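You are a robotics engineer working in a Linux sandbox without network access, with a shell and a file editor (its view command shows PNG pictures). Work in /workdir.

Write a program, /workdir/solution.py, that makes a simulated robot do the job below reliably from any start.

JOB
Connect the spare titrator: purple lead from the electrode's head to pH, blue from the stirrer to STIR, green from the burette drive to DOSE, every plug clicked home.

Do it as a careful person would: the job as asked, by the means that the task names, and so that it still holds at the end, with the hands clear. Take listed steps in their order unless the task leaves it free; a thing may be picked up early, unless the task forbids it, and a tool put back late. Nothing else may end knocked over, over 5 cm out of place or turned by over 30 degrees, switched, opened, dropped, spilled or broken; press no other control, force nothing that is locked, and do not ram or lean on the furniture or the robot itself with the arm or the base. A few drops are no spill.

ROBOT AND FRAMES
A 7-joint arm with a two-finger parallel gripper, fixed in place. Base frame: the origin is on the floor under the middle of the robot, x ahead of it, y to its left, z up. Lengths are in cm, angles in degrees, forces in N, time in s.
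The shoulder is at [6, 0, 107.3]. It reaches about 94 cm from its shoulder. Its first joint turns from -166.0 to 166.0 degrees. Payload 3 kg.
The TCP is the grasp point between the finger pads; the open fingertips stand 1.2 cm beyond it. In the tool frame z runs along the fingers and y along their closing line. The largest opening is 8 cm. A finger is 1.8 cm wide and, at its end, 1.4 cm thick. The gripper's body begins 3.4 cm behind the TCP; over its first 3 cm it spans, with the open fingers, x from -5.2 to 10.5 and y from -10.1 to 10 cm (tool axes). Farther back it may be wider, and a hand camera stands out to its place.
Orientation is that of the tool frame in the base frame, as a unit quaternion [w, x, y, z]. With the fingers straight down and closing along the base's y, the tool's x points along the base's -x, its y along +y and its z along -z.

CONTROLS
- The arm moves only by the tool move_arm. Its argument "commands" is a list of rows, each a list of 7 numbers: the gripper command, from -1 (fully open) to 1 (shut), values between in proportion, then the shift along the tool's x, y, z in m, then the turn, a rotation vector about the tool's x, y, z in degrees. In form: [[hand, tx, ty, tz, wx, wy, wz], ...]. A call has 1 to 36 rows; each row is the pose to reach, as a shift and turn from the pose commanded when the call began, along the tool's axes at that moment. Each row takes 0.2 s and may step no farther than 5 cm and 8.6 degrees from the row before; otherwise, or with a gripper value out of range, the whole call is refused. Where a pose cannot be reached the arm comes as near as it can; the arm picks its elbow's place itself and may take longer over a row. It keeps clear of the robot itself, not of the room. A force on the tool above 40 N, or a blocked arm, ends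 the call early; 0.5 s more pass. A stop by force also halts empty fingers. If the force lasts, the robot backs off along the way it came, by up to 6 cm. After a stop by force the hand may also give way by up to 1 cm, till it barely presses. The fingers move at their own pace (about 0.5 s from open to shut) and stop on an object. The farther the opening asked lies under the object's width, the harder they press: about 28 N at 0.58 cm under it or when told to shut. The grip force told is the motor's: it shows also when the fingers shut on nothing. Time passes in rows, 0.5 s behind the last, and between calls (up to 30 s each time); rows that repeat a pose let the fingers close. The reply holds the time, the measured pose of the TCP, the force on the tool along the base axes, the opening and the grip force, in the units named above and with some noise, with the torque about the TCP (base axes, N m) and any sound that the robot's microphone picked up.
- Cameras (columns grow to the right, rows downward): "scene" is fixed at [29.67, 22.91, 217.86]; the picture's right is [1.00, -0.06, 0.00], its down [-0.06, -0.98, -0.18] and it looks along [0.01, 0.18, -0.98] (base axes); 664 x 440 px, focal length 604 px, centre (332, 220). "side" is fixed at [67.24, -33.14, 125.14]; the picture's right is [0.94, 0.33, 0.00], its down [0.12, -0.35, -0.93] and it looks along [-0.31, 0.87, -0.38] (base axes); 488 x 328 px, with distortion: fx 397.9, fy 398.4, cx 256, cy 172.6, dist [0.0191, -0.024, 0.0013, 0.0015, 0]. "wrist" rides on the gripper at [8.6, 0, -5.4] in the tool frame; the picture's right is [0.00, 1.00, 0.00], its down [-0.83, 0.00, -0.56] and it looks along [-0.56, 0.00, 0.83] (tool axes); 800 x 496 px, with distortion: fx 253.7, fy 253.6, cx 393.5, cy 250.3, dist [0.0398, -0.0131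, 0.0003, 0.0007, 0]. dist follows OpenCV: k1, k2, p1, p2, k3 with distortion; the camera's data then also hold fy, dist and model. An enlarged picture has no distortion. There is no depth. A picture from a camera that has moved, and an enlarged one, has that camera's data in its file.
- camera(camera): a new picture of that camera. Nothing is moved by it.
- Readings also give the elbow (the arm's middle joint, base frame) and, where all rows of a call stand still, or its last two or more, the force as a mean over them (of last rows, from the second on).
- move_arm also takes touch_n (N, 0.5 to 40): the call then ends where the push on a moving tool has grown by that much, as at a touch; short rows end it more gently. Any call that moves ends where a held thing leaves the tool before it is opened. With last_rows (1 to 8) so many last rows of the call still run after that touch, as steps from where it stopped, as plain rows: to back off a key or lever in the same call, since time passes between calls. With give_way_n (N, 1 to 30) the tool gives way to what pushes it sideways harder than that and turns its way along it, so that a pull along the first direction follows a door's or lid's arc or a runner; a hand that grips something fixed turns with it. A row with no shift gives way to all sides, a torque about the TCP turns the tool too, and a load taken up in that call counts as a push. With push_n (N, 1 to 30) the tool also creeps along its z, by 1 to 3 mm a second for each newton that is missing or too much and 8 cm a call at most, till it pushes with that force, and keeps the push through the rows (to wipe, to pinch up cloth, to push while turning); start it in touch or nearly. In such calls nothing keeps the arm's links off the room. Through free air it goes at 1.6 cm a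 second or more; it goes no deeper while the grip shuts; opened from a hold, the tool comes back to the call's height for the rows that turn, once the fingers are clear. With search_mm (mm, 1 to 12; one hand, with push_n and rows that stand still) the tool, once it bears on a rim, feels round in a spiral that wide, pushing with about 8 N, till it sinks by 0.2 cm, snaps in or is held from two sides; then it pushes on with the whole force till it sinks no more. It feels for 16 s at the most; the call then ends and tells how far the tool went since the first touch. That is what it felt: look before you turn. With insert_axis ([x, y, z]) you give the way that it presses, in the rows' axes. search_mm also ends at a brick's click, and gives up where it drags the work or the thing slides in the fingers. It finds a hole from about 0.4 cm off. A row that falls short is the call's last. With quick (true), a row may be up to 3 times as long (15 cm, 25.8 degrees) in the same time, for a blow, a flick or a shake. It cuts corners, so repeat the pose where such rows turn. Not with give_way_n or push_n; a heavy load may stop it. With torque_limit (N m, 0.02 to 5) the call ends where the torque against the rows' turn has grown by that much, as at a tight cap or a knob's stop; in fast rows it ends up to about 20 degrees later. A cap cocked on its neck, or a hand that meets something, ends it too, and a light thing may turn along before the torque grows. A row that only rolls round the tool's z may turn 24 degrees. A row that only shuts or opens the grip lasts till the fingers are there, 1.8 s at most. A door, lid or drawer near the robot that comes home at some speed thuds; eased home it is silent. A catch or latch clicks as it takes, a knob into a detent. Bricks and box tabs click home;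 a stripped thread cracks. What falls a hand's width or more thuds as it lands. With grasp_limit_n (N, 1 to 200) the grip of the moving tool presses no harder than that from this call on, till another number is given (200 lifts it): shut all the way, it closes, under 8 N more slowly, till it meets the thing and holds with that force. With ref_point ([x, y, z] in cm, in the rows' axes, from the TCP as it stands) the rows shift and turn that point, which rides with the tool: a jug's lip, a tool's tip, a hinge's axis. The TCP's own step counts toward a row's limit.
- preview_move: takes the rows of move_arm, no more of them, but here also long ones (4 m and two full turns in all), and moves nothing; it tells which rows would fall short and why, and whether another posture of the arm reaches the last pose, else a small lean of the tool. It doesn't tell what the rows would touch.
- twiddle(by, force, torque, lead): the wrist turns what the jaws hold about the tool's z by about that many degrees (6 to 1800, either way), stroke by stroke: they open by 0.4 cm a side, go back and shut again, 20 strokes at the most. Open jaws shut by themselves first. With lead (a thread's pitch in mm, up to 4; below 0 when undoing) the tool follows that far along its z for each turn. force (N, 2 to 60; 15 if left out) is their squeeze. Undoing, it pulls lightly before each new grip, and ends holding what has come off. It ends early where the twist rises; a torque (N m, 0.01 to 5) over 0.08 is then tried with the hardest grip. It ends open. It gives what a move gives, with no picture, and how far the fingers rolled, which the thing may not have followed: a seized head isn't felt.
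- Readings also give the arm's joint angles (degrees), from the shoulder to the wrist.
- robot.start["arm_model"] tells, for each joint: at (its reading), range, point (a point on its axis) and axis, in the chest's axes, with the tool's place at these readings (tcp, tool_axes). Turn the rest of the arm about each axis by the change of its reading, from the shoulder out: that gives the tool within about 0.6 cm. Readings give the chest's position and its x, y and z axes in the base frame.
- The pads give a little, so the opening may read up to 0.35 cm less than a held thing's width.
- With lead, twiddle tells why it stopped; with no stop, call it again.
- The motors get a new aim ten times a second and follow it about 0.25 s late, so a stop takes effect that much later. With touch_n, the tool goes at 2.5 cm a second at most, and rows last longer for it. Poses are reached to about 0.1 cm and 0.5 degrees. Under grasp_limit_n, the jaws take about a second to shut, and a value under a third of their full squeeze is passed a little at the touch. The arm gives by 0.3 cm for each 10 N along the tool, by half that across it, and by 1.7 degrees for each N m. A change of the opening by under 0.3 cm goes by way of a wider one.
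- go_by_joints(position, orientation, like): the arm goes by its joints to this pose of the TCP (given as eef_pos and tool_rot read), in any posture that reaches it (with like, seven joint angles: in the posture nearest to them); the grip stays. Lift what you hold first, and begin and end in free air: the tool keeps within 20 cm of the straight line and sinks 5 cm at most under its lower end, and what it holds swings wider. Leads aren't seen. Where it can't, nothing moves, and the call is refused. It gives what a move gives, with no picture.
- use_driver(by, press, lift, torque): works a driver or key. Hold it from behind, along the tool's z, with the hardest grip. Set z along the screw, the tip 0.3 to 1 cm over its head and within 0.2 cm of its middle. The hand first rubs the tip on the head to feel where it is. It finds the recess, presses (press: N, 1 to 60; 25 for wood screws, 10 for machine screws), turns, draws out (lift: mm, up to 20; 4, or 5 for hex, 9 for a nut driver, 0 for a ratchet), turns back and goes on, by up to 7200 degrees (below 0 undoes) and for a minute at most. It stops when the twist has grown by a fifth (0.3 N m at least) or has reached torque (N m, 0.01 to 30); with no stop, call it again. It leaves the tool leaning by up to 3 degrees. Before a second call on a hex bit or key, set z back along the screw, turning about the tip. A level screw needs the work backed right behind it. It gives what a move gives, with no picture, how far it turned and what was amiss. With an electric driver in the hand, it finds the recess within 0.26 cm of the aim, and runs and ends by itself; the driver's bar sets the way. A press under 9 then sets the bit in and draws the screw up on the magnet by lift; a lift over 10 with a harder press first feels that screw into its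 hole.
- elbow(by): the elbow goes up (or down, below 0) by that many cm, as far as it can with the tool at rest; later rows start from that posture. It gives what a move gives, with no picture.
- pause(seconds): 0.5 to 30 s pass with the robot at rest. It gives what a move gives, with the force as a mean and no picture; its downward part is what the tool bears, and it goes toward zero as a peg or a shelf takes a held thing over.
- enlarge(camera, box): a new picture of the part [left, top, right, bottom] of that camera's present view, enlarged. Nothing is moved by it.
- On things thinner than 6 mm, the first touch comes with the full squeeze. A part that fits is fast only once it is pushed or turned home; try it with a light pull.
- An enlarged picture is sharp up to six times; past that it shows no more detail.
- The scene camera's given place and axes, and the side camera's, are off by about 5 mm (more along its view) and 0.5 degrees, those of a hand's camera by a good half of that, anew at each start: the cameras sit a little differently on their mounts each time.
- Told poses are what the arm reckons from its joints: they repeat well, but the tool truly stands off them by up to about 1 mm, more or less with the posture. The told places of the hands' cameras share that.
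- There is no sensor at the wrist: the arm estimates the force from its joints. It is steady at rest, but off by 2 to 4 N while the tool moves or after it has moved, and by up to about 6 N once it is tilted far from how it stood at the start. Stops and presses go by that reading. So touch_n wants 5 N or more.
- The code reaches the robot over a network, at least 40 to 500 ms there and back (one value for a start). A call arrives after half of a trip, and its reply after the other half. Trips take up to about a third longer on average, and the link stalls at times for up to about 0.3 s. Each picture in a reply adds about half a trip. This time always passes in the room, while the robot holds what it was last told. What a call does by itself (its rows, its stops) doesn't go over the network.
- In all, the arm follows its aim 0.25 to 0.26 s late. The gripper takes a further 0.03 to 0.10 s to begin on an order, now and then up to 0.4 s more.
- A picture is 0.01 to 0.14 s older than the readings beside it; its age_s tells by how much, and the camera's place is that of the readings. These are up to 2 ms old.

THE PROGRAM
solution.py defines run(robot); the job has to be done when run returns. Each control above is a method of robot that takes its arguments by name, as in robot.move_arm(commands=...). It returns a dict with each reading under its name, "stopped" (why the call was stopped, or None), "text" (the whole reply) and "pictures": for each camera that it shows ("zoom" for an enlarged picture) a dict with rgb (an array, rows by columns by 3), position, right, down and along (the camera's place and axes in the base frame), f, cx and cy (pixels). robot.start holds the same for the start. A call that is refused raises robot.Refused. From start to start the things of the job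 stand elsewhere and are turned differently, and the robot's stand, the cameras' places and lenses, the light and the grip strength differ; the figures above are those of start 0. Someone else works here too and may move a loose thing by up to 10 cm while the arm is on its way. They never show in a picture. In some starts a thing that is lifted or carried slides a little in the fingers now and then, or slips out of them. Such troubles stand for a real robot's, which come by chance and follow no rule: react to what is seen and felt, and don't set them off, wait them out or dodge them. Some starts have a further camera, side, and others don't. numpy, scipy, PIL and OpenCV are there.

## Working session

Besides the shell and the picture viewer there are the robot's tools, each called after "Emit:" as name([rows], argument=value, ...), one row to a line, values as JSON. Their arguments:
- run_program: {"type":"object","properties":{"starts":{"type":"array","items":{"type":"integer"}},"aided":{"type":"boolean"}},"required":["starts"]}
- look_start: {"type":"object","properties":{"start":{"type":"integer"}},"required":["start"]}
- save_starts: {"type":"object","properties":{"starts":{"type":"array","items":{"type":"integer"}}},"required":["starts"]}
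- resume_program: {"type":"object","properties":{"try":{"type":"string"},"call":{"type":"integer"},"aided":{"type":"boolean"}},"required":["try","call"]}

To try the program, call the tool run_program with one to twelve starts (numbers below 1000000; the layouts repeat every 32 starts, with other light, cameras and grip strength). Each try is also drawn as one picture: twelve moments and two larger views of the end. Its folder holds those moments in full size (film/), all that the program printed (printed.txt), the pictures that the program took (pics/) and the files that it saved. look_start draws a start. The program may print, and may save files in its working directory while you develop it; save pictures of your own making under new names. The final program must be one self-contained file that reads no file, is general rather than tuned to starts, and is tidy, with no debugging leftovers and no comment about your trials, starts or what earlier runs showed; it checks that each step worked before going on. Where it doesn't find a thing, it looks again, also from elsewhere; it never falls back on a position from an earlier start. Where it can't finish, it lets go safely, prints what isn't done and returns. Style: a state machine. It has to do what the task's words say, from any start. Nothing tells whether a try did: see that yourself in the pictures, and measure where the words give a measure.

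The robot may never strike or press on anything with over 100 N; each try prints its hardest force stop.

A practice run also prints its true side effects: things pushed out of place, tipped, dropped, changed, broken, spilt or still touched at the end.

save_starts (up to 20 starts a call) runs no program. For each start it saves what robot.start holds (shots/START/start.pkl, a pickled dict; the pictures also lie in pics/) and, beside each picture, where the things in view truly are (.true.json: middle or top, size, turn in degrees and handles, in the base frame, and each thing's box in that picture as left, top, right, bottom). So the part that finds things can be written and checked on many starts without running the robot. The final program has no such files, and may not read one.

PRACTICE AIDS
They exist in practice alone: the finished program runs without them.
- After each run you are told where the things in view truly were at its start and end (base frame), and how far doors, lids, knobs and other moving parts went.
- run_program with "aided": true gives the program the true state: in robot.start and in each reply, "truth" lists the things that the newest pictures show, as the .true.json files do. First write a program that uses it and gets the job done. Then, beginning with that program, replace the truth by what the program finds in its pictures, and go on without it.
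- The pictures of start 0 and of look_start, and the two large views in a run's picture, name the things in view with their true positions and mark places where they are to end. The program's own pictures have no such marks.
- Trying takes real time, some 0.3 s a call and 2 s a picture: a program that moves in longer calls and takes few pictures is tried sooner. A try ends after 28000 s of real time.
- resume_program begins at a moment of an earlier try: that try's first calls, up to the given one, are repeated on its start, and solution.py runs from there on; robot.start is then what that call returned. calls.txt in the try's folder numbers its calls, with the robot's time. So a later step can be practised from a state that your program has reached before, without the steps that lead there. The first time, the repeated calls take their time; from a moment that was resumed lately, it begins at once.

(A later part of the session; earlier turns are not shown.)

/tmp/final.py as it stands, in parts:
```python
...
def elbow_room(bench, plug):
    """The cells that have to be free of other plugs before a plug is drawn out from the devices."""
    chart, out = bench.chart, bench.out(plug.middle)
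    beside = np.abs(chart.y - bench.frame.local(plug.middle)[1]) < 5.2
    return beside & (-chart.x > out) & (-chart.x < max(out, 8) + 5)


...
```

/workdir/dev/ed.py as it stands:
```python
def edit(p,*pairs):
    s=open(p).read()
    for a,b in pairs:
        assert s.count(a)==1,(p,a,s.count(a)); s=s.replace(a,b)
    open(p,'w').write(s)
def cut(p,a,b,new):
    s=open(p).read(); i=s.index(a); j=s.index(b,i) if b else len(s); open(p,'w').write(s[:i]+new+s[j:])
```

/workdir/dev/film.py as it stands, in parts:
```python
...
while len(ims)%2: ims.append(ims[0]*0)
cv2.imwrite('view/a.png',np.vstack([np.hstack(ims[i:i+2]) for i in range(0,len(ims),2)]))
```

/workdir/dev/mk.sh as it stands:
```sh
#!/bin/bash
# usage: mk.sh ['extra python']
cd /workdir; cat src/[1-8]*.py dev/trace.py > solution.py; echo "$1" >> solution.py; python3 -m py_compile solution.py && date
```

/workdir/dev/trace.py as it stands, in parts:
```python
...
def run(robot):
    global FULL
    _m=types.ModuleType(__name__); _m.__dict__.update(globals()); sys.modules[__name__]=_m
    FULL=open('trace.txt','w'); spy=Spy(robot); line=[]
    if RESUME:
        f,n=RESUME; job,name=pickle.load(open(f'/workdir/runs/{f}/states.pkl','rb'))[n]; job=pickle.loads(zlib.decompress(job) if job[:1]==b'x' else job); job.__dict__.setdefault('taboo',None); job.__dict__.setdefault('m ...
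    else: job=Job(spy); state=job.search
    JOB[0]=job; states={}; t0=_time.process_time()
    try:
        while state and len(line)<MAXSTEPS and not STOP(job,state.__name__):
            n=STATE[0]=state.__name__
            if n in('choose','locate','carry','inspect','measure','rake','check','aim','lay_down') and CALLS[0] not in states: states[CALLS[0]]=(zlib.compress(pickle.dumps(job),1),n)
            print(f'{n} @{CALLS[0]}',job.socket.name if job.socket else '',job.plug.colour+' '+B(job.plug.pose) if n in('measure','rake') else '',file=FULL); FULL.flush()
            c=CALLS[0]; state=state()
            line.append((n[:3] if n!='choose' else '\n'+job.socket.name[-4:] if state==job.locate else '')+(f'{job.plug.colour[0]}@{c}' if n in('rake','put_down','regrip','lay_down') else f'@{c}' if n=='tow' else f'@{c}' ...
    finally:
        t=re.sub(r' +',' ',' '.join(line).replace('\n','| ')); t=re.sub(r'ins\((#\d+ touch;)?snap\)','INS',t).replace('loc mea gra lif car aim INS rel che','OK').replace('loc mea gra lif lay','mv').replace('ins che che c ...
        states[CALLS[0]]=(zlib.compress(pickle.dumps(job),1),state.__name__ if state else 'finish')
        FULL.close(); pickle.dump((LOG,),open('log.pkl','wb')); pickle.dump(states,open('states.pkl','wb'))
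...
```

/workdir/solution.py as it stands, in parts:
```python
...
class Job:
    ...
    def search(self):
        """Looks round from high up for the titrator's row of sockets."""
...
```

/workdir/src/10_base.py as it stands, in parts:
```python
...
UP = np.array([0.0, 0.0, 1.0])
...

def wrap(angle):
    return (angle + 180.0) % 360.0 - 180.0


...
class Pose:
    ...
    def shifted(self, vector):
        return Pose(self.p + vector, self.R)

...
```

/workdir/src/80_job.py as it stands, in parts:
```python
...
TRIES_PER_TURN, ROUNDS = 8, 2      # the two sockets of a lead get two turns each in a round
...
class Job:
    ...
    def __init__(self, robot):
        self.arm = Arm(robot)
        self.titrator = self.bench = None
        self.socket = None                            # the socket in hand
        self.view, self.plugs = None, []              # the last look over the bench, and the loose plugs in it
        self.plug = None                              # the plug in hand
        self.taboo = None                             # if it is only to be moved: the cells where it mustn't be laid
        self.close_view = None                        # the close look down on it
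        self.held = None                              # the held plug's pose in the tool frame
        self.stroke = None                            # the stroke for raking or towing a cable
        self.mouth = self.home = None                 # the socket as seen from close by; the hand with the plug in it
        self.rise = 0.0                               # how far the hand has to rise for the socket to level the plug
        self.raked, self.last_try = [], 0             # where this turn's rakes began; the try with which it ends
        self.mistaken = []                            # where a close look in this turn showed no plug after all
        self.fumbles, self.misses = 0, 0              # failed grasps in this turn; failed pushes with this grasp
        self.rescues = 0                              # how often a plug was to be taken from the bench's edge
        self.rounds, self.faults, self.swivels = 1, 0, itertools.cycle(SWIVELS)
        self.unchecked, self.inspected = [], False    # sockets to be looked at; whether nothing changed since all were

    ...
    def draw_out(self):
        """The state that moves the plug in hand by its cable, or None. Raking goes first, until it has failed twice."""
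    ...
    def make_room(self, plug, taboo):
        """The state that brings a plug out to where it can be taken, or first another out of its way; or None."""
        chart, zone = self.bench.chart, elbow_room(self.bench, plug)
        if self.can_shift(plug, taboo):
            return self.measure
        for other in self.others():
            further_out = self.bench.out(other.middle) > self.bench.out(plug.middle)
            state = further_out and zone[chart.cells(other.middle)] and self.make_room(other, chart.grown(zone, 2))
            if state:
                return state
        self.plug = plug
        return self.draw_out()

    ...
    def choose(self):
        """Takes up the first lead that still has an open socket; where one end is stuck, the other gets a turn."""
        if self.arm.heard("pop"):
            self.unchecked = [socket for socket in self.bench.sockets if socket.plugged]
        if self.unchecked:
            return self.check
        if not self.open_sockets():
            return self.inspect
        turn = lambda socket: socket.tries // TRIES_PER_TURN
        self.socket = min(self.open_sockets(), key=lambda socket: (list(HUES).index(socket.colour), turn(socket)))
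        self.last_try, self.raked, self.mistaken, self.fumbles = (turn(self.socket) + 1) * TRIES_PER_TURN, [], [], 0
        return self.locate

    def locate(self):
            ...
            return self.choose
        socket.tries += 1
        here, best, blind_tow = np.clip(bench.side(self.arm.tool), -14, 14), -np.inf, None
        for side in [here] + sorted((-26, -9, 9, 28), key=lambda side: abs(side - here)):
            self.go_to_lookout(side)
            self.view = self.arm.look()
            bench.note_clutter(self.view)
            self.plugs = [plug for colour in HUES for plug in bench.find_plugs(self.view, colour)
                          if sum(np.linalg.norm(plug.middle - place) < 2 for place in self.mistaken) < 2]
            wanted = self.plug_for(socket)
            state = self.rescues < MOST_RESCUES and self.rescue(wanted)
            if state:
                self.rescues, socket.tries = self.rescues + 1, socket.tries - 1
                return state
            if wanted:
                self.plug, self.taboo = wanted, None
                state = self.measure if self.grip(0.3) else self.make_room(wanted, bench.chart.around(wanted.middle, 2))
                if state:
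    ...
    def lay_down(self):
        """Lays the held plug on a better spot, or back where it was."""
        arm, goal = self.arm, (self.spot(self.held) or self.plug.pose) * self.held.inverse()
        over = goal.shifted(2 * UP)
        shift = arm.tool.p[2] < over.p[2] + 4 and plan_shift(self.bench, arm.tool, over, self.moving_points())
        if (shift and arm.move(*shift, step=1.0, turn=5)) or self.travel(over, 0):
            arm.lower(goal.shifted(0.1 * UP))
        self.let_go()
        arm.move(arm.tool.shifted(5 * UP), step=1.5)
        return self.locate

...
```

Emit:
run_program(starts=[280,281,282,283,284,285,286,287])

```text
start 280: the program ran to its end; ended at 217 s after 157 calls; force stops 0; side effects: none; picture: runs/080_start280/film.png
truly, at the start (base frame, cm): green lead middle [35.6, 43.1, 74.3]; green plug middle [17.9, 56.9, 74.6], turned 52.0 degrees; green plug middle [53.1, 29.0, 74.6], turned -128.0 degrees; blue lead middle [25.3, 57.1, 74.3]; blue plug middle [9.2, 73.1, 74.7], turned 45.0 degrees; blue plug middle [41.1, 40.8, 74.7], turned -135.0 degrees; purple lead middle [32.0, 56.3, 74.3]; purple plug middle [15.0, 73.9, 74.7], turned 43.0 degrees; purple plug middle [48.7, 38.4, 74.7], turned -137.0 degrees; white flask middle [58.5, 10.7, 74.9], turned -37.0 degrees; green case middle [63.8, 17.2, 74.8], turned -51.0 degrees
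truly, at the end (base frame, cm): green lead middle [41.2, 41.6, 76.4]; green plug middle [44.4, 52.9, 79.0], turned -45.0 degrees; green plug middle [56.7, 40.5, 79.0], turned -45.0 degrees; blue lead middle [28.0, 55.6, 76.6]; blue plug middle [25.1, 72.4, 79.0], turned -44.0 degrees; blue plug middle [41.0, 56.5, 79.0], turned -45.0 degrees; purple lead middle [30.3, 69.2, 86.0]; purple plug middle [29.9, 77.3, 94.5], turned -65.0 degrees; purple plug middle [37.3, 60.0, 79.0], turned -45.0 degrees; green case middle [63.8, 17.2, 74.8], turned -51.0 degrees; tin middle [69.9, 23.2, 74.8], turned -30.0 degrees
truly, parts that move: mailer left inner wall turns from 90 (shut) to 0 (open) degrees: 0 at the start, 0 to 0 on the way, 0 at the end; mailer left wall top turns from 90 (shut) to 0 (open) degrees: 0 at the start, 0 to 0 on the way, 0 at the end; mailer left outer wall turns from 90 (shut) to 0 (open) degrees: 0 at the start, 0 to 0 on the way, 0 at the end; mailer left front ear turns from 90 (shut) to 0 (open) degrees: -0 at the start, -0 to -0 on the way, -0 at the end; mailer left back ear turns from 90 (shut) to 0 (open) degrees: 0 at the start, 0 to 0 on the way, 0 at the end

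start 281: the program ran to its end; ended at 299 s after 213 calls; force stops 0; side effects: none; picture: runs/080_start281/film.png
truly, at the start (base frame, cm): green lead middle [19.5, 36.2, 74.3]; green plug middle [5.1, 53.4, 74.6], turned 39.0 degrees; green plug middle [33.6, 18.7, 74.6], turned -141.0 degrees; blue lead middle [19.3, 56.3, 74.3]; blue plug middle [3.1, 72.3, 74.7], turned 45.0 degrees; blue plug middle [35.2, 40.1, 74.7], turned -135.0 degrees; purple lead middle [17.9, 50.2, 74.3]; purple plug middle [-0.1, 66.8, 74.7], turned 47.0 degrees; purple plug middle [35.6, 33.2, 74.7], turned -133.0 degrees; head thumb nut middle [-13.2, 70.9, 74.8], turned -45.0 degrees; square titrant bottle middle [-6.5, 76.2, 78.4], turned -45.0 degrees
truly, at the end (base frame, cm): green lead middle [27.0, 34.6, 76.3]; green plug middle [30.1, 45.8, 79.0], turned -47.0 degrees; green plug middle [42.6, 33.4, 79.0], turned -46.0 degrees; blue lead middle [13.8, 48.7, 76.4]; blue plug middle [11.0, 65.4, 79.0], turned -45.0 degrees; blue plug middle [26.9, 49.5, 79.0], turned -44.0 degrees; purple lead middle [16.2, 62.1, 86.0]; purple plug middle [15.8, 70.2, 94.5], turned -77.0 degrees; purple plug middle [23.2, 52.9, 79.0], turned -45.0 degrees; green case middle [49.7, 10.1, 74.8], turned -51.0 degrees; tin middle [55.7, 16.1, 74.8], turned -30.0 degrees
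truly, parts that move: mailer left inner wall turns from 90 (shut) to 0 (open) degrees: 0 at the start, 0 to 0 on the way, 0 at the end; mailer left wall top turns from 90 (shut) to 0 (open) degrees: 0 at the start, 0 to 0 on the way, 0 at the end; mailer left outer wall turns from 90 (shut) to 0 (open) degrees: 0 at the start, 0 to 0 on the way, 0 at the end; mailer left front ear turns from 90 (shut) to 0 (open) degrees: -0 at the start, -0 to -0 on the way, -0 at the end; mailer left back ear turns from 90 (shut) to 0 (open) degrees: 0 at the start, 0 to 0 on the way, 0 at the end

start 282: the program ran to its end; ended at 380 s after 210 calls; force stops 0; side effects: none; picture: runs/080_start282/film.png
truly, at the start (base frame, cm): green lead middle [40.0, 6.8, 74.3]; green plug middle [38.8, 29.2, 74.6], turned 3.0 degrees; green plug middle [40.9, -15.6, 74.6], turned -177.0 degrees; blue lead middle [46.3, 21.3, 74.3]; blue plug middle [49.1, 43.8, 74.7], turned -8.0 degrees; blue plug middle [43.1, -1.2, 74.7], turned 172.0 degrees; purple lead middle [50.6, 20.9, 74.3]; purple plug middle [53.8, 45.1, 74.7], turned -8.0 degrees; purple plug middle [47.0, -3.3, 74.7], turned 172.0 degrees; green case middle [42.3, -33.0, 74.8], turned -96.0 degrees; tin middle [50.8, -33.0, 74.8], turned -75.0 degrees; white flask middle [33.9, -33.8, 74.9], turned -82.0 degrees; mailer left inner wall middle [43.3, -46.6, 74.1], turned to 0.0 degrees (shut 90.0, open 0.0)
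truly, at the end (base frame, cm): green lead middle [42.7, -1.2, 76.5]; green plug middle [53.7, 6.0, 79.1], turned -90.0 degrees; green plug middle [53.7, -11.5, 79.0], turned -90.0 degrees; blue lead middle [45.6, 17.5, 78.1]; blue plug middle [54.0, 33.4, 79.0], turned -88.0 degrees; blue plug middle [54.0, 11.0, 79.0], turned -89.0 degrees; purple lead middle [54.8, 27.1, 85.9]; purple plug middle [60.8, 33.5, 94.5], turned -98.0 degrees; purple plug middle [53.8, 16.0, 79.0], turned -90.0 degrees; green case middle [42.3, -33.0, 74.8], turned -96.0 degrees; tin middle [50.8, -33.0, 74.8], turned -75.0 degrees
truly, parts that move: mailer left inner wall turns from 90 (shut) to 0 (open) degrees: 0 at the start, 0 to 0 on the way, 0 at the end; mailer left wall top turns from 90 (shut) to 0 (open) degrees: 0 at the start, 0 to 0 on the way, 0 at the end; mailer left outer wall turns from 90 (shut) to 0 (open) degrees: 0 at the start, 0 to 0 on the way, 0 at the end; mailer left back ear turns from 90 (shut) to 0 (open) degrees: 0 at the start, 0 to 0 on the way, 0 at the end

start 283: the program ran to its end; ended at 332 s after 186 calls; force stops 0; side effects: none; picture: runs/080_start283/film.png
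truly, at the start (base frame, cm): green lead middle [55.1, 2.3, 74.3]; green plug middle [55.6, 24.7, 74.6], turned -1.0 degrees; green plug middle [54.8, -20.2, 74.6], turned -179.0 degrees; blue lead middle [55.2, 12.9, 74.4]; blue plug middle [50.9, 35.2, 74.7], turned 8.0 degrees; blue plug middle [57.7, -9.5, 74.7], turned 180.0 degrees; purple lead middle [63.9, 12.8, 74.3]; purple plug middle [63.4, 37.2, 74.7], turned 0.0 degrees; purple plug middle [63.8, -11.7, 74.7], turned -180.0 degrees
truly, at the end (base frame, cm): green lead middle [58.6, -4.8, 76.3]; green plug middle [68.7, 1.0, 79.0], turned -90.0 degrees; green plug middle [68.7, -16.5, 79.0], turned -90.0 degrees; blue lead middle [59.3, 14.5, 76.5]; blue plug middle [69.0, 28.5, 79.0], turned -90.0 degrees; blue plug middle [69.0, 6.0, 79.0], turned -90.0 degrees; purple lead middle [69.9, 22.2, 85.9]; purple plug middle [75.8, 28.5, 94.5], turned -105.0 degrees; purple plug middle [68.8, 11.0, 79.0], turned -90.0 degrees; green case middle [57.3, -38.0, 74.8], turned -96.0 degrees; tin middle [65.8, -38.0, 74.8], turned -75.0 degrees
truly, parts that move: mailer left inner wall turns from 90 (shut) to 0 (open) degrees: 0 at the start, 0 to 0 on the way, 0 at the end; mailer left wall top turns from 90 (shut) to 0 (open) degrees: 0 at the start, 0 to 0 on the way, 0 at the end; mailer left outer wall turns from 90 (shut) to 0 (open) degrees: 0 at the start, 0 to 0 on the way, 0 at the end; mailer left front ear turns from 90 (shut) to 0 (open) degrees: -0 at the start, -0 to -0 on the way, -0 at the end; mailer left back ear turns from 90 (shut) to 0 (open) degrees: 0 at the start, 0 to 0 on the way, 0 at the end

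start 284: the program ran to its end; ended at 483 s after 301 calls; force stops 0; side effects: none; picture: runs/080_start284/film.png
truly, at the start (base frame, cm): green lead middle [54.5, 16.2, 74.3]; green plug middle [53.4, 38.6, 74.6], turned 2.0 degrees; green plug middle [55.3, -6.2, 74.6], turned -178.0 degrees; blue lead middle [59.8, 26.9, 74.4]; blue plug middle [55.8, 49.1, 74.7], turned 8.0 degrees; blue plug middle [68.7, 6.5, 74.7], turned -140.0 degrees; purple lead middle [61.9, 11.3, 74.3]; purple plug middle [61.9, 35.7, 74.7], turned 0.0 degrees; purple plug middle [60.5, -13.2, 74.7], turned 178.0 degrees
truly, at the end (base frame, cm): green lead middle [57.4, 2.2, 76.5]; green plug middle [68.8, 11.0, 79.0], turned -90.0 degrees; green plug middle [68.7, -6.5, 79.0], turned -90.0 degrees; blue lead middle [60.6, 29.6, 77.5]; blue plug middle [69.0, 38.5, 79.0], turned 87.0 degrees; blue plug middle [69.0, 16.0, 79.0], turned 91.0 degrees; purple lead middle [68.3, 31.8, 84.8]; purple plug middle [75.8, 38.5, 94.5], turned 6.0 degrees; purple plug middle [68.8, 21.0, 79.0], turned -90.0 degrees; green case middle [57.3, -28.0, 74.8], turned -96.0 degrees; tin middle [65.8, -28.0, 74.8], turned -75.0 degrees
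truly, parts that move: mailer left inner wall turns from 90 (shut) to 0 (open) degrees: 0 at the start, 0 to 0 on the way, 0 at the end; mailer left wall top turns from 90 (shut) to 0 (open) degrees: 0 at the start, 0 to 0 on the way, 0 at the end; mailer left outer wall turns from 90 (shut) to 0 (open) degrees: 0 at the start, 0 to 0 on the way, 0 at the end; mailer left back ear turns from 90 (shut) to 0 (open) degrees: 0 at the start, 0 to 0 on the way, 0 at the end; mailer left front ear turns from 90 (shut) to 0 (open) degrees: -0 at the start, -0 to -0 on the way, -0 at the end

start 285: the program ran to its end; ended at 279 s after 188 calls; force stops 0; side effects: none; picture: runs/080_start285/film.png
truly, at the start (base frame, cm): green lead middle [24.6, 37.0, 74.3]; green plug middle [7.5, 51.6, 74.6], turned 49.0 degrees; green plug middle [41.5, 22.2, 74.6], turned -131.0 degrees; blue lead middle [16.4, 52.6, 74.3]; blue plug middle [-1.3, 66.5, 74.7], turned 51.0 degrees; blue plug middle [32.9, 37.6, 74.7], turned -143.0 degrees; purple lead middle [25.9, 46.2, 74.4]; purple plug middle [6.6, 59.2, 74.7], turned 78.0 degrees; purple plug middle [44.1, 30.3, 74.7], turned -125.0 degrees
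truly, at the end (base frame, cm): green lead middle [35.6, 31.5, 76.4]; green plug middle [37.3, 45.8, 78.9], turned -45.0 degrees; green plug middle [49.7, 33.4, 79.0], turned -45.0 degrees; blue lead middle [19.7, 52.5, 77.1]; blue plug middle [18.0, 65.4, 79.0], turned -45.0 degrees; blue plug middle [33.9, 49.5, 79.0], turned 135.0 degrees; purple lead middle [23.0, 60.8, 84.9]; purple plug middle [22.8, 70.2, 94.5], turned -65.0 degrees; purple plug middle [30.2, 52.9, 78.9], turned -45.0 degrees; green case middle [56.8, 10.1, 74.8], turned -51.0 degrees; tin middle [62.8, 16.1, 74.8], turned -30.0 degrees
truly, parts that move: mailer left inner wall turns from 90 (shut) to 0 (open) degrees: 0 at the start, 0 to 0 on the way, 0 at the end; mailer left wall top turns from 90 (shut) to 0 (open) degrees: 0 at the start, 0 to 0 on the way, 0 at the end; mailer left outer wall turns from 90 (shut) to 0 (open) degrees: 0 at the start, 0 to 0 on the way, 0 at the end; mailer left front ear turns from 90 (shut) to 0 (open) degrees: -0 at the start, -0 to -0 on the way, -0 at the end; mailer left back ear turns from 90 (shut) to 0 (open) degrees: 0 at the start, 0 to 0 on the way, 0 at the end

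start 286: the program ran to its end; ended at 270 s after 173 calls; force stops 0; side effects: none; picture: runs/080_start286/film.png
truly, at the start (base frame, cm): green lead middle [59.6, 9.0, 74.3]; green plug middle [58.6, 31.4, 74.6], turned 2.0 degrees; green plug middle [60.3, -13.5, 74.6], turned -178.0 degrees; blue lead middle [64.4, 15.9, 74.3]; blue plug middle [62.3, 38.5, 74.7], turned 5.0 degrees; blue plug middle [66.0, -6.7, 74.7], turned -175.0 degrees; purple lead middle [70.9, 6.1, 74.3]; purple plug middle [68.7, 30.5, 74.7], turned 5.0 degrees; purple plug middle [72.7, -18.3, 74.7], turned -175.0 degrees; white flask middle [53.9, -33.8, 74.9], turned -82.0 degrees
truly, at the end (base frame, cm): green lead middle [63.6, 0.3, 76.3]; green plug middle [73.8, 6.0, 79.0], turned -90.0 degrees; green plug middle [73.7, -11.5, 79.0], turned -90.0 degrees; blue lead middle [64.3, 19.3, 76.6]; blue plug middle [74.0, 33.5, 79.0], turned -90.0 degrees; blue plug middle [74.0, 11.0, 79.0], turned -90.0 degrees; purple lead middle [75.3, 28.4, 85.6]; purple plug middle [80.8, 33.5, 94.5], turned 5.0 degrees; purple plug middle [73.8, 16.0, 79.0], turned -90.0 degrees; green case middle [62.3, -33.0, 74.8], turned -96.0 degrees; tin middle [70.8, -33.0, 74.8], turned -75.0 degrees
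truly, parts that move: mailer left inner wall turns from 90 (shut) to 0 (open) degrees: 0 at the start, 0 to 0 on the way, 0 at the end; mailer left wall top turns from 90 (shut) to 0 (open) degrees: 0 at the start, 0 to 0 on the way, 0 at the end; mailer left outer wall turns from 90 (shut) to 0 (open) degrees: 0 at the start, 0 to 0 on the way, 0 at the end; mailer left back ear turns from 90 (shut) to 0 (open) degrees: 0 at the start, 0 to 0 on the way, 0 at the end; mailer left front ear turns from 90 (shut) to 0 (open) degrees: -0 at the start, -0 to -0 on the way, -0 at the end

start 287: the program ran to its end; ended at 288 s after 189 calls; force stops 0; side effects: none; picture: runs/080_start287/film.png
truly, at the start (base frame, cm): green lead middle [57.2, -2.6, 74.3]; green plug middle [54.4, 19.7, 74.6], turned 5.0 degrees; green plug middle [59.9, -24.9, 74.6], turned -173.0 degrees; blue lead middle [57.9, 8.5, 74.3]; blue plug middle [56.8, 31.2, 74.7], turned 2.0 degrees; blue plug middle [57.8, -14.2, 74.7], turned 176.0 degrees; purple lead middle [62.9, 2.1, 74.3]; purple plug middle [61.0, 26.5, 74.7], turned 4.0 degrees; purple plug middle [64.3, -22.3, 74.7], turned -176.0 degrees
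truly, at the end (base frame, cm): green lead middle [58.4, -9.9, 76.3]; green plug middle [68.7, -4.0, 78.9], turned -90.0 degrees; green plug middle [68.7, -21.5, 79.0], turned -90.0 degrees; blue lead middle [59.4, 9.1, 76.7]; blue plug middle [69.0, 23.5, 79.0], turned -89.0 degrees; blue plug middle [69.0, 1.0, 79.0], turned -90.0 degrees; purple lead middle [69.9, 17.2, 85.9]; purple plug middle [75.8, 23.5, 94.5], turned -101.0 degrees; purple plug middle [68.8, 6.0, 79.0], turned -89.0 degrees; green case middle [57.3, -43.0, 74.8], turned -96.0 degrees; tin middle [65.8, -43.0, 74.8], turned -75.0 degrees
truly, parts that move: mailer left inner wall turns from 90 (shut) to 0 (open) degrees: 0 at the start, 0 to 0 on the way, 0 at the end; mailer left outer wall turns from 90 (shut) to 0 (open) degrees: 0 at the start, 0 to 0 on the way, 0 at the end; mailer left back ear turns from 90 (shut) to 0 (open) degrees: 0 at the start, 0 to 0 on the way, 0 at the end; mailer left wall top turns from 90 (shut) to 0 (open) degrees: 0 at the start, 0 to 0 on the way, 0 at the end
```

```bash
cd /workdir; for d in runs/080_*; do echo "$d printed: [$(cat $d/printed.txt)]"; done; ls runs/080_start284/pics | tail -16; ls runs/080_start284/pics | wc -l; python3 - <<'E'
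import glob,cv2,numpy as np
rows=[]
for d in sorted(glob.glob('runs/079_*')+glob.glob('runs/080_*')):
    fs=sorted([f for f in glob.glob(d+'/pics/*zoom*') if not f.endswith('.json')])[-6:]
    ims=[cv2.resize(cv2.imread(f),(130,81),interpolation=cv2.INTER_AREA)[::-1,::-1].copy() for f in fs]
    if len(ims)<6: print(d,len(ims)); continue
    cv2.putText(ims[0],d[-3:],(2,12),0,.45,(0,0,255),1); rows.append(np.hstack(ims))
if len(rows)==16:
    im=np.hstack([np.vstack(rows[:8]),np.full((648,10,3),255,np.uint8),np.vstack(rows[8:])]); cv2.imwrite('view/a.png',im); print(im.shape)
E
```

```text
runs/080_start280 printed: []
runs/080_start281 printed: []
runs/080_start282 printed: []
runs/080_start283 printed: []
runs/080_start284 printed: []
runs/080_start285 printed: []
runs/080_start286 printed: []
runs/080_start287 printed: []
321_zoom.json
321_zoom.png
330_zoom.json
330_zoom.png
332_zoom.json
332_zoom.png
334_zoom.json
334_zoom.png
336_zoom.json
336_zoom.png
338_zoom.json
338_zoom.png
340_zoom.json
340_zoom.png
342_zoom.json
342_zoom.png
164
(648, 1570, 3)
```

View /workdir/runs/080_start284/film.png

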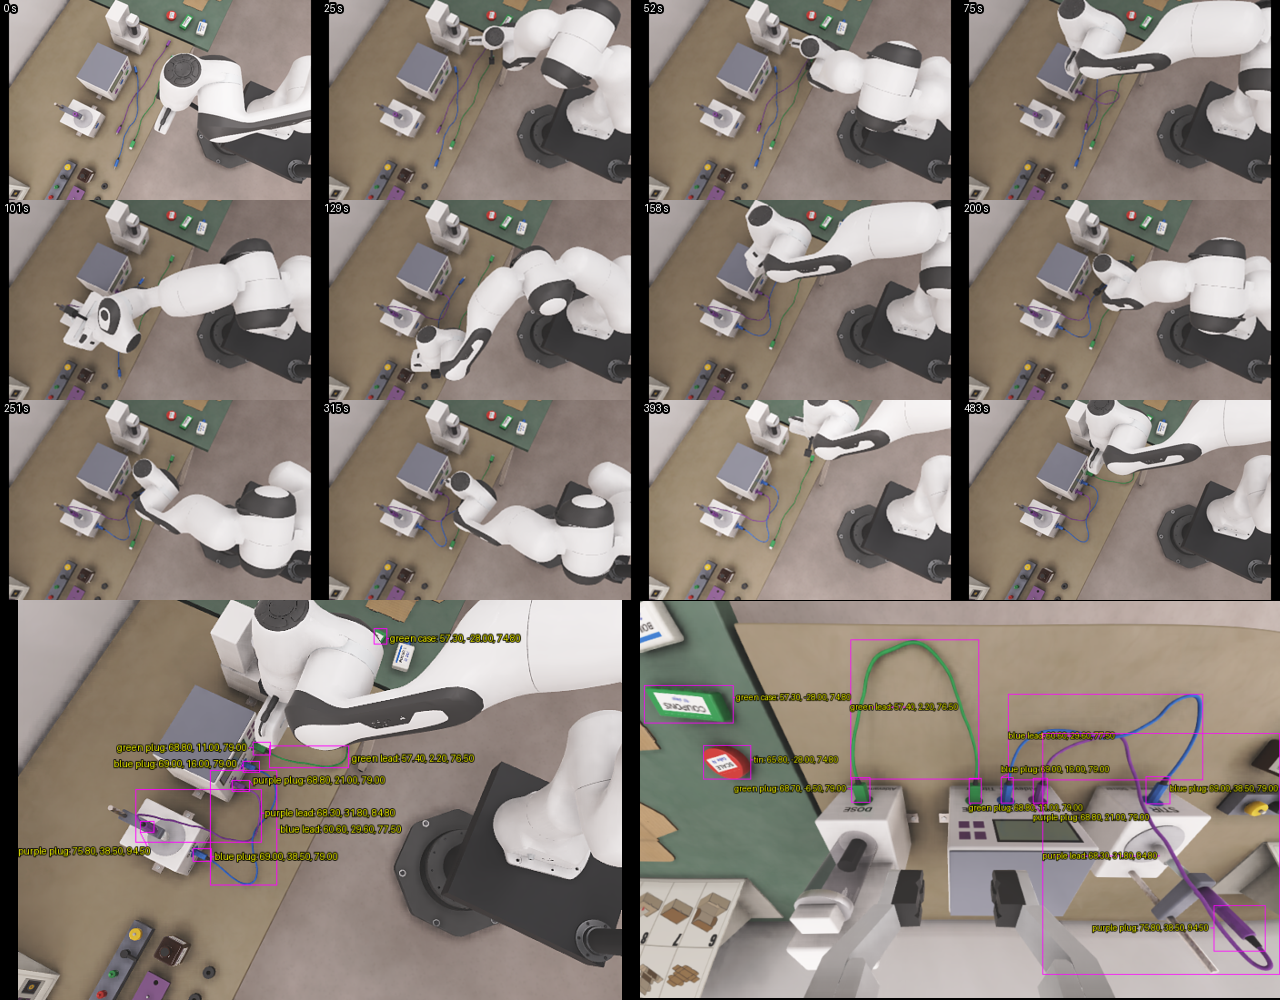

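View /workdir/runs/079_start277/film.png

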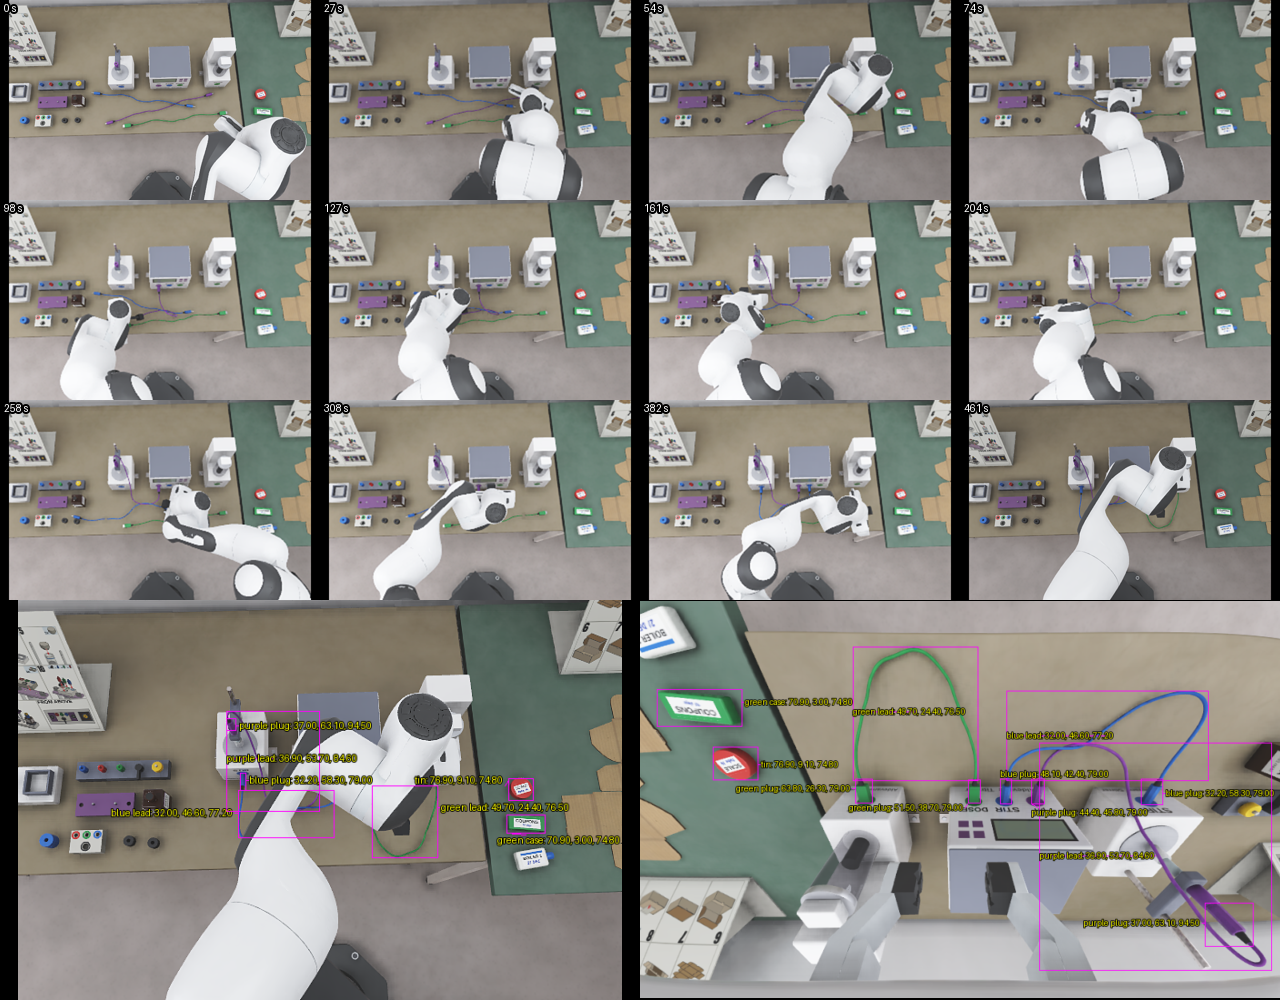

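View /workdir/view/a.png

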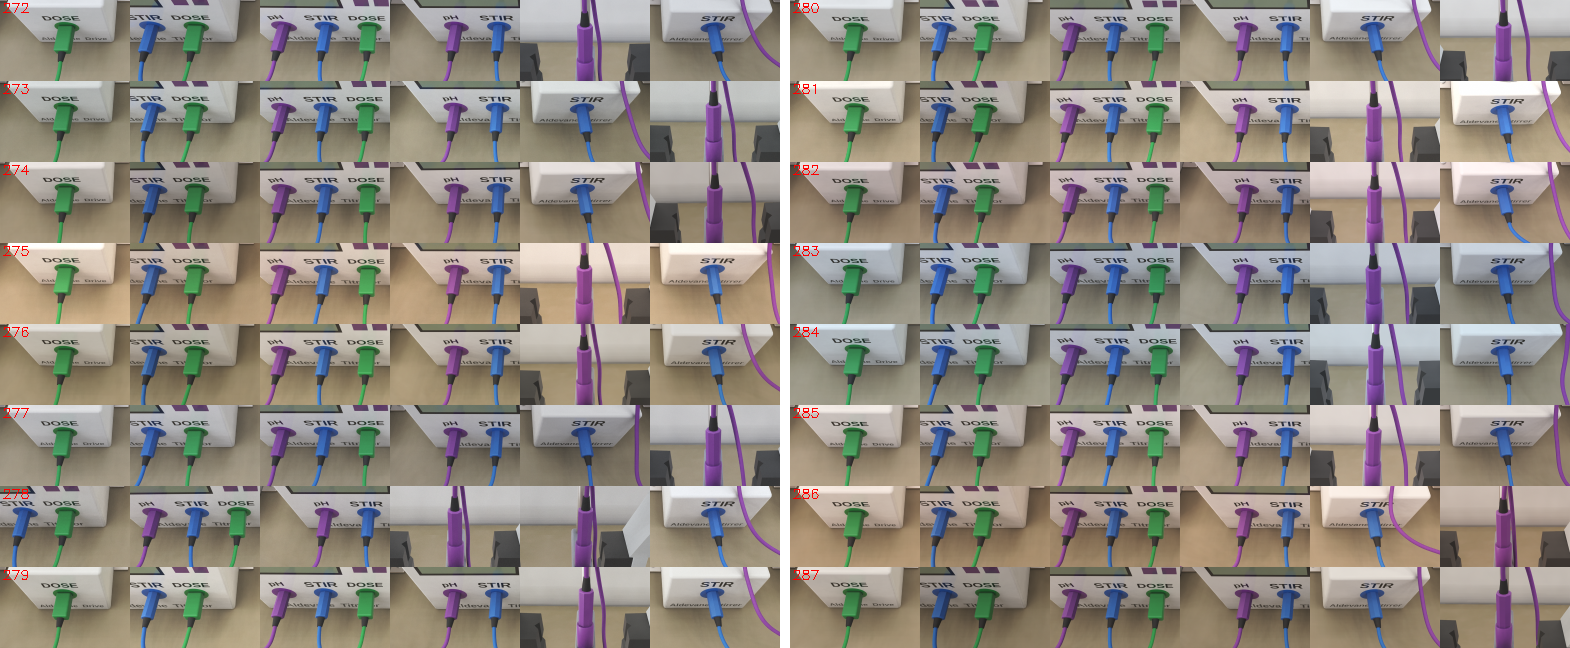

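```bash
cd /workdir; python3 - <<'E'
import glob,cv2,numpy as np
ims=[]
for d,n in (('runs/080_start284',8),('runs/079_start277',7)):
    fs=sorted(f for f in glob.glob(d+'/pics/*wrist.png'))
    print(d,[f.split('/')[-1][:3] for f in fs])
    for f in fs[-n-3:-2][:8]:
        im=cv2.resize(cv2.imread(f)[0:330,150:650],(380,251),interpolation=cv2.INTER_AREA)[::-1,::-1].copy(); cv2.putText(im,d[-3:]+' '+f.split('/')[-1][:3],(2,14),0,.5,(0,0,255),1); ims.append(im)
while len(ims)%4: ims.append(0*ims[0])
cv2.imwrite('view/b.png',np.vstack([np.hstack(ims[i:i+4]) for i in range(0,len(ims),4)]))
E
```

```text
runs/080_start284 ['000', '002', '004', '007', '010', '014', '020', '040', '067', '097', '122', '144', '162', '180', '198', '216', '233', '251', '275', '297', '310']
runs/079_start277 ['000', '002', '004', '007', '010', '014', '020', '040', '069', '089', '117', '126', '134', '142', '150', '158', '161', '163', '165', '167', '170', '187', '215', '217', '219', '221', '245', '268']
```

View /workdir/view/b.png

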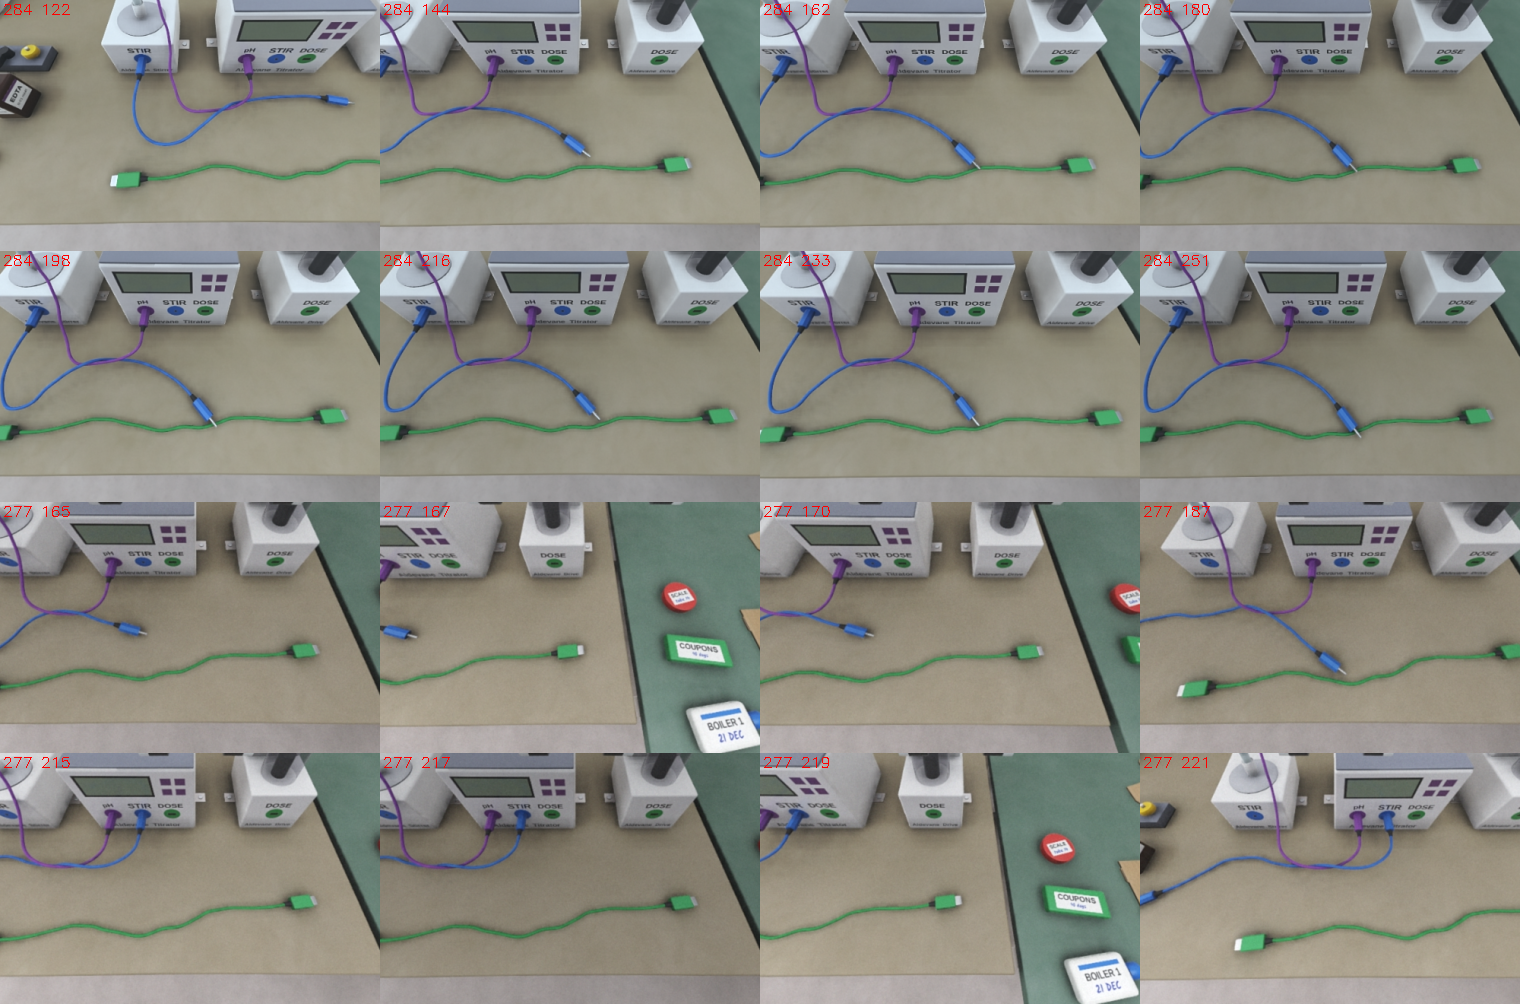

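```bash
cd /workdir; dev/mk.sh "STOP=lambda j,n: bool(j.bench) and all(s.plugged for s in j.bench.sockets[:4]) and n=='locate'"
```

```text
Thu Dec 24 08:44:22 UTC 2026
```

Emit:
resume_program(try="080_start284", call=1)

```text
start 284: the program crashed; ended at 1 s after 0 calls; force stops 0; side effects: none; picture: runs/081_start284/film.png
truly, at the start (base frame, cm): green lead middle [54.5, 16.2, 74.3]; green plug middle [53.4, 38.6, 74.6], turned 2.0 degrees; green plug middle [55.3, -6.2, 74.6], turned -178.0 degrees; blue lead middle [59.8, 26.9, 74.4]; blue plug middle [55.8, 49.1, 74.7], turned 8.0 degrees; blue plug middle [68.7, 6.5, 74.7], turned -140.0 degrees; purple lead middle [61.9, 11.3, 74.3]; purple plug middle [61.9, 35.7, 74.7], turned 0.0 degrees; purple plug middle [60.5, -13.2, 74.7], turned 178.0 degrees
truly, at the end (base frame, cm): green lead middle [54.5, 16.2, 74.3]; green plug middle [53.4, 38.6, 74.6], turned 2.0 degrees; green plug middle [55.3, -6.2, 74.6], turned -178.0 degrees; blue lead middle [59.8, 26.9, 74.4]; blue plug middle [55.8, 49.1, 74.7], turned 8.0 degrees; blue plug middle [68.7, 6.5, 74.7], turned -140.0 degrees; purple lead middle [61.9, 11.3, 74.3]; purple plug middle [61.9, 35.7, 74.7], turned 0.0 degrees; purple plug middle [60.5, -13.2, 74.7], turned 178.0 degrees
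Traceback (most recent call last):
  File "solution.py", line 1930, in run
    else: job=Job(spy); state=job.search
              ~~~^^^^^
  File "solution.py", line 1346, in __init__
    self.arm = Arm(robot)
               ~~~^^^^^^^
  File "solution.py", line 1225, in __init__
    self.wide = View(robot.start["pictures"]["wrist"], self.tool, self.opening, self.optics)
                     ~~~~~~~~~~~~~~~~~~~~~~~^^^^^^^^^
KeyError: 'wrist'
```

```bash
cd /workdir; d=$(ls -d runs/081_*); grep -E "^(measure|locate)|plan_spot|plan_rake" $d/trace.txt | cut -c1-120 | sed -n '1,200p' | grep -A40 "STIR" | grep -v "^locate" | head -30; cp old/final_079.py solution.py
```

```text
(no output)
```

```bash
cd /workdir; dev/mk.sh
```

```text
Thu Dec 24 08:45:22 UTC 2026
```

Emit:
run_program(starts=[284])

```text
start 284: the program ran to its end; ended at 308 s after 192 calls; force stops 0; side effects: none; picture: runs/082_start284/film.png
truly, at the start (base frame, cm): green lead middle [54.5, 16.2, 74.3]; green plug middle [53.4, 38.6, 74.6], turned 2.0 degrees; green plug middle [55.3, -6.2, 74.6], turned -178.0 degrees; blue lead middle [59.8, 26.9, 74.4]; blue plug middle [55.8, 49.1, 74.7], turned 8.0 degrees; blue plug middle [68.7, 6.5, 74.7], turned -140.0 degrees; purple lead middle [61.9, 11.3, 74.3]; purple plug middle [61.9, 35.7, 74.7], turned 0.0 degrees; purple plug middle [60.5, -13.2, 74.7], turned 178.0 degrees
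truly, at the end (base frame, cm): green lead middle [57.4, 2.1, 76.5]; green plug middle [68.7, 11.0, 79.0], turned -90.0 degrees; green plug middle [68.7, -6.5, 79.0], turned -90.0 degrees; blue lead middle [61.3, 25.7, 77.1]; blue plug middle [69.0, 38.5, 79.0], turned 88.0 degrees; blue plug middle [69.0, 16.0, 79.0], turned 90.0 degrees; purple lead middle [69.7, 31.5, 84.6]; purple plug middle [75.8, 38.5, 94.5], turned -15.0 degrees; purple plug middle [68.8, 21.0, 79.0], turned -90.0 degrees; green case middle [57.3, -28.0, 74.8], turned -96.0 degrees; tin middle [65.8, -28.0, 74.8], turned -75.0 degrees
truly, parts that move: mailer left inner wall turns from 90 (shut) to 0 (open) degrees: 0 at the start, 0 to 0 on the way, 0 at the end; mailer left wall top turns from 90 (shut) to 0 (open) degrees: 0 at the start, 0 to 0 on the way, 0 at the end; mailer left outer wall turns from 90 (shut) to 0 (open) degrees: 0 at the start, 0 to 0 on the way, 0 at the end; mailer left back ear turns from 90 (shut) to 0 (open) degrees: 0 at the start, 0 to 0 on the way, 0 at the end; mailer left front ear turns from 90 (shut) to 0 (open) degrees: -0 at the start, -0 to -0 on the way, -0 at the end
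 | pH@15 mvp@26 OK | head@52 loc mea gra lif car aim ins(feel;snap) rel che | rrer@75 OK | STIR@95 mvb@108 OK | rive@136 OK | DOSE@157 OK END cpu 18 MB 426 plugged [1, 1, 1, 1, 1, 1]
```

```bash
cd /workdir; d=$(ls -d runs/082_*); grep -E "^(measure|locate)|plan_spot|plan_rake" $d/trace.txt | cut -c1-120 | grep -A24 -m1 "STIR"
```

```text
locate @95 STIR 
measure @97 STIR blue u-11.88 v7.28 z0.65 h-105
     plan_spot blue u-11.73 v7.31 z0.69 h-106 -> u-11.77 v12.70 z0.65 h-82
locate @113 STIR 
measure @115 STIR blue u-13.31 v13.62 z0.65 h-118
locate @136 the burette drive 
measure @138 the burette drive green u-23.86 v14.81 z0.65 h-84
locate @157 DOSE 
measure @159 DOSE green u13.70 v16.98 z0.65 h88
```

```bash
cd /workdir; cp old/final_079.py solution.py; python3 - <<'E'
import glob,re,collections
cnt=collections.Counter(); runs=0
for f in sorted(glob.glob('runs/0[4-9]*/trace.txt')):
    t=open(f).read()
    if not t.startswith('search'): continue
    runs+=1; seq=[]; sock=None
    def flush():
        if seq:
            c=collections.Counter(s[0] for s in seq).most_common(1)[0]; cnt[c[1]]+=1
            if c[1]>=3: print(f[5:17],sock,' '.join('(%s,%s,%s>%s,%s)'%s[1:] for s in seq if s[0]==c[0])[:260])
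    for l in t.splitlines():
        m=re.match(r'choose @\d+ (.*)',l)
        if m: sock=m.group(1).strip(); flush(); seq=[]
        m=re.search(r'plan_spot (\w+) u(-?\d+)\S* v(-?\d+\.\d)\S* \S+ h(-?\d+) -> u(-?\d+)\S* v(-?\d+\.\d)',l)
        if m: seq.append(m.groups())
print(runs,cnt)
E
grep -n camera runs/080_start284/calls.txt | tr '\n' ' '
```

```text
058_start142 the stirrer (18,18.9,95>19,15.7) (19,18.7,99>20,16.5) (20,19.4,95>20,16.3)
070_start245 the stirrer (24,7.2,82>20,7.7) (22,7.0,74>22,15.0) (25,13.0,93>25,14.9)
075_start258 the stirrer (5,15.9,183>9,16.4) (4,23.5,-145>0,16.3) (6,18.2,157>9,15.8) (8,17.0,115>11,16.4) (4,20.1,210>5,15.8) (9,18.1,132>11,16.1)
97 Counter({1: 190, 2: 2, 3: 2, 6: 1})
2:2 1.5 s camera 4:4 4.1 s camera 6:6 6.6 s camera 9:9 9.2 s camera 12:12 12.5 s camera 17:17 19.7 s camera 33:33 45.4 s camera 55:55 77.5 s camera 79:79 117.7 s camera 100:100 152.5 s camera 118:118 189.9 s camera 134:134 217.1 s camera 150:150 244.3 s camera 166:166 270.7 s camera 182:182 298.5 s camera 198:198 325.4 s camera 214:214 352.2 s camera 237:237 388.9 s camera 257:257 420.2 s camera 269:269 439.3 s camera 
```

```bash
cd /workdir; cat > /tmp/e.py <<'E'
exec(open('dev/ed.py').read())
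edit('src/80_job.py',
('''        self.mistaken = []                            # where a close look in this turn showed no plug after all
''','''        self.mistaken = []                            # where a close look in this turn showed no plug after all
        self.shifted = []                             # from where plugs were shifted in this turn
'''),
('''        self.last_try, self.raked, self.mistaken, self.fumbles = (turn(self.socket) + 1) * TRIES_PER_TURN, [], [], 0
''','''        self.last_try, self.fumbles = (turn(self.socket) + 1) * TRIES_PER_TURN, 0
        self.raked, self.mistaken, self.shifted = [], [], []
'''),
('''        """The state that brings a plug out to where it can be taken, or first another out of its way; or None."""
        chart, zone = self.bench.chart, elbow_room(self.bench, plug)
''','''        """The state that brings a plug out to where it can be taken, or first another out of its way; or None.

        A plug that has twice sprung back from where it was laid is moved by its cable.
        """
        chart, zone = self.bench.chart, elbow_room(self.bench, plug)
        if count_near(self.shifted, plug.middle, 3) >= 2:
            self.plug, self.shifted = plug, self.shifted[-1:]
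            state = self.draw_out()
            if state:
                return state
'''),
('''                          if sum(np.linalg.norm(plug.middle - place) < 2 for place in self.mistaken) < 2]
''','''                          if count_near(self.mistaken, plug.middle, 2) < 2]
'''),
('''        over = goal.shifted(2 * UP)
''','''        over = goal.shifted(2 * UP)
        self.shifted.append(self.plug.middle)
'''))
edit('src/10_base.py',('''def wrap(angle):''','''def count_near(places, point, radius):
    return sum(np.linalg.norm(place - point) < radius for place in places)


def wrap(angle):'''))
edit('dev/trace.py',("job.__dict__.setdefault('taboo',None);","job.__dict__.setdefault('taboo',None); job.__dict__.setdefault('shifted',[]);"))
E
python3 /tmp/e.py; dev/mk.sh "RESUME=('082_start284',113); STOP=lambda j,n: all(s.plugged for s in j.bench.sockets[:4]) and n=='locate'"
```

```text
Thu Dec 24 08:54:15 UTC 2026
```

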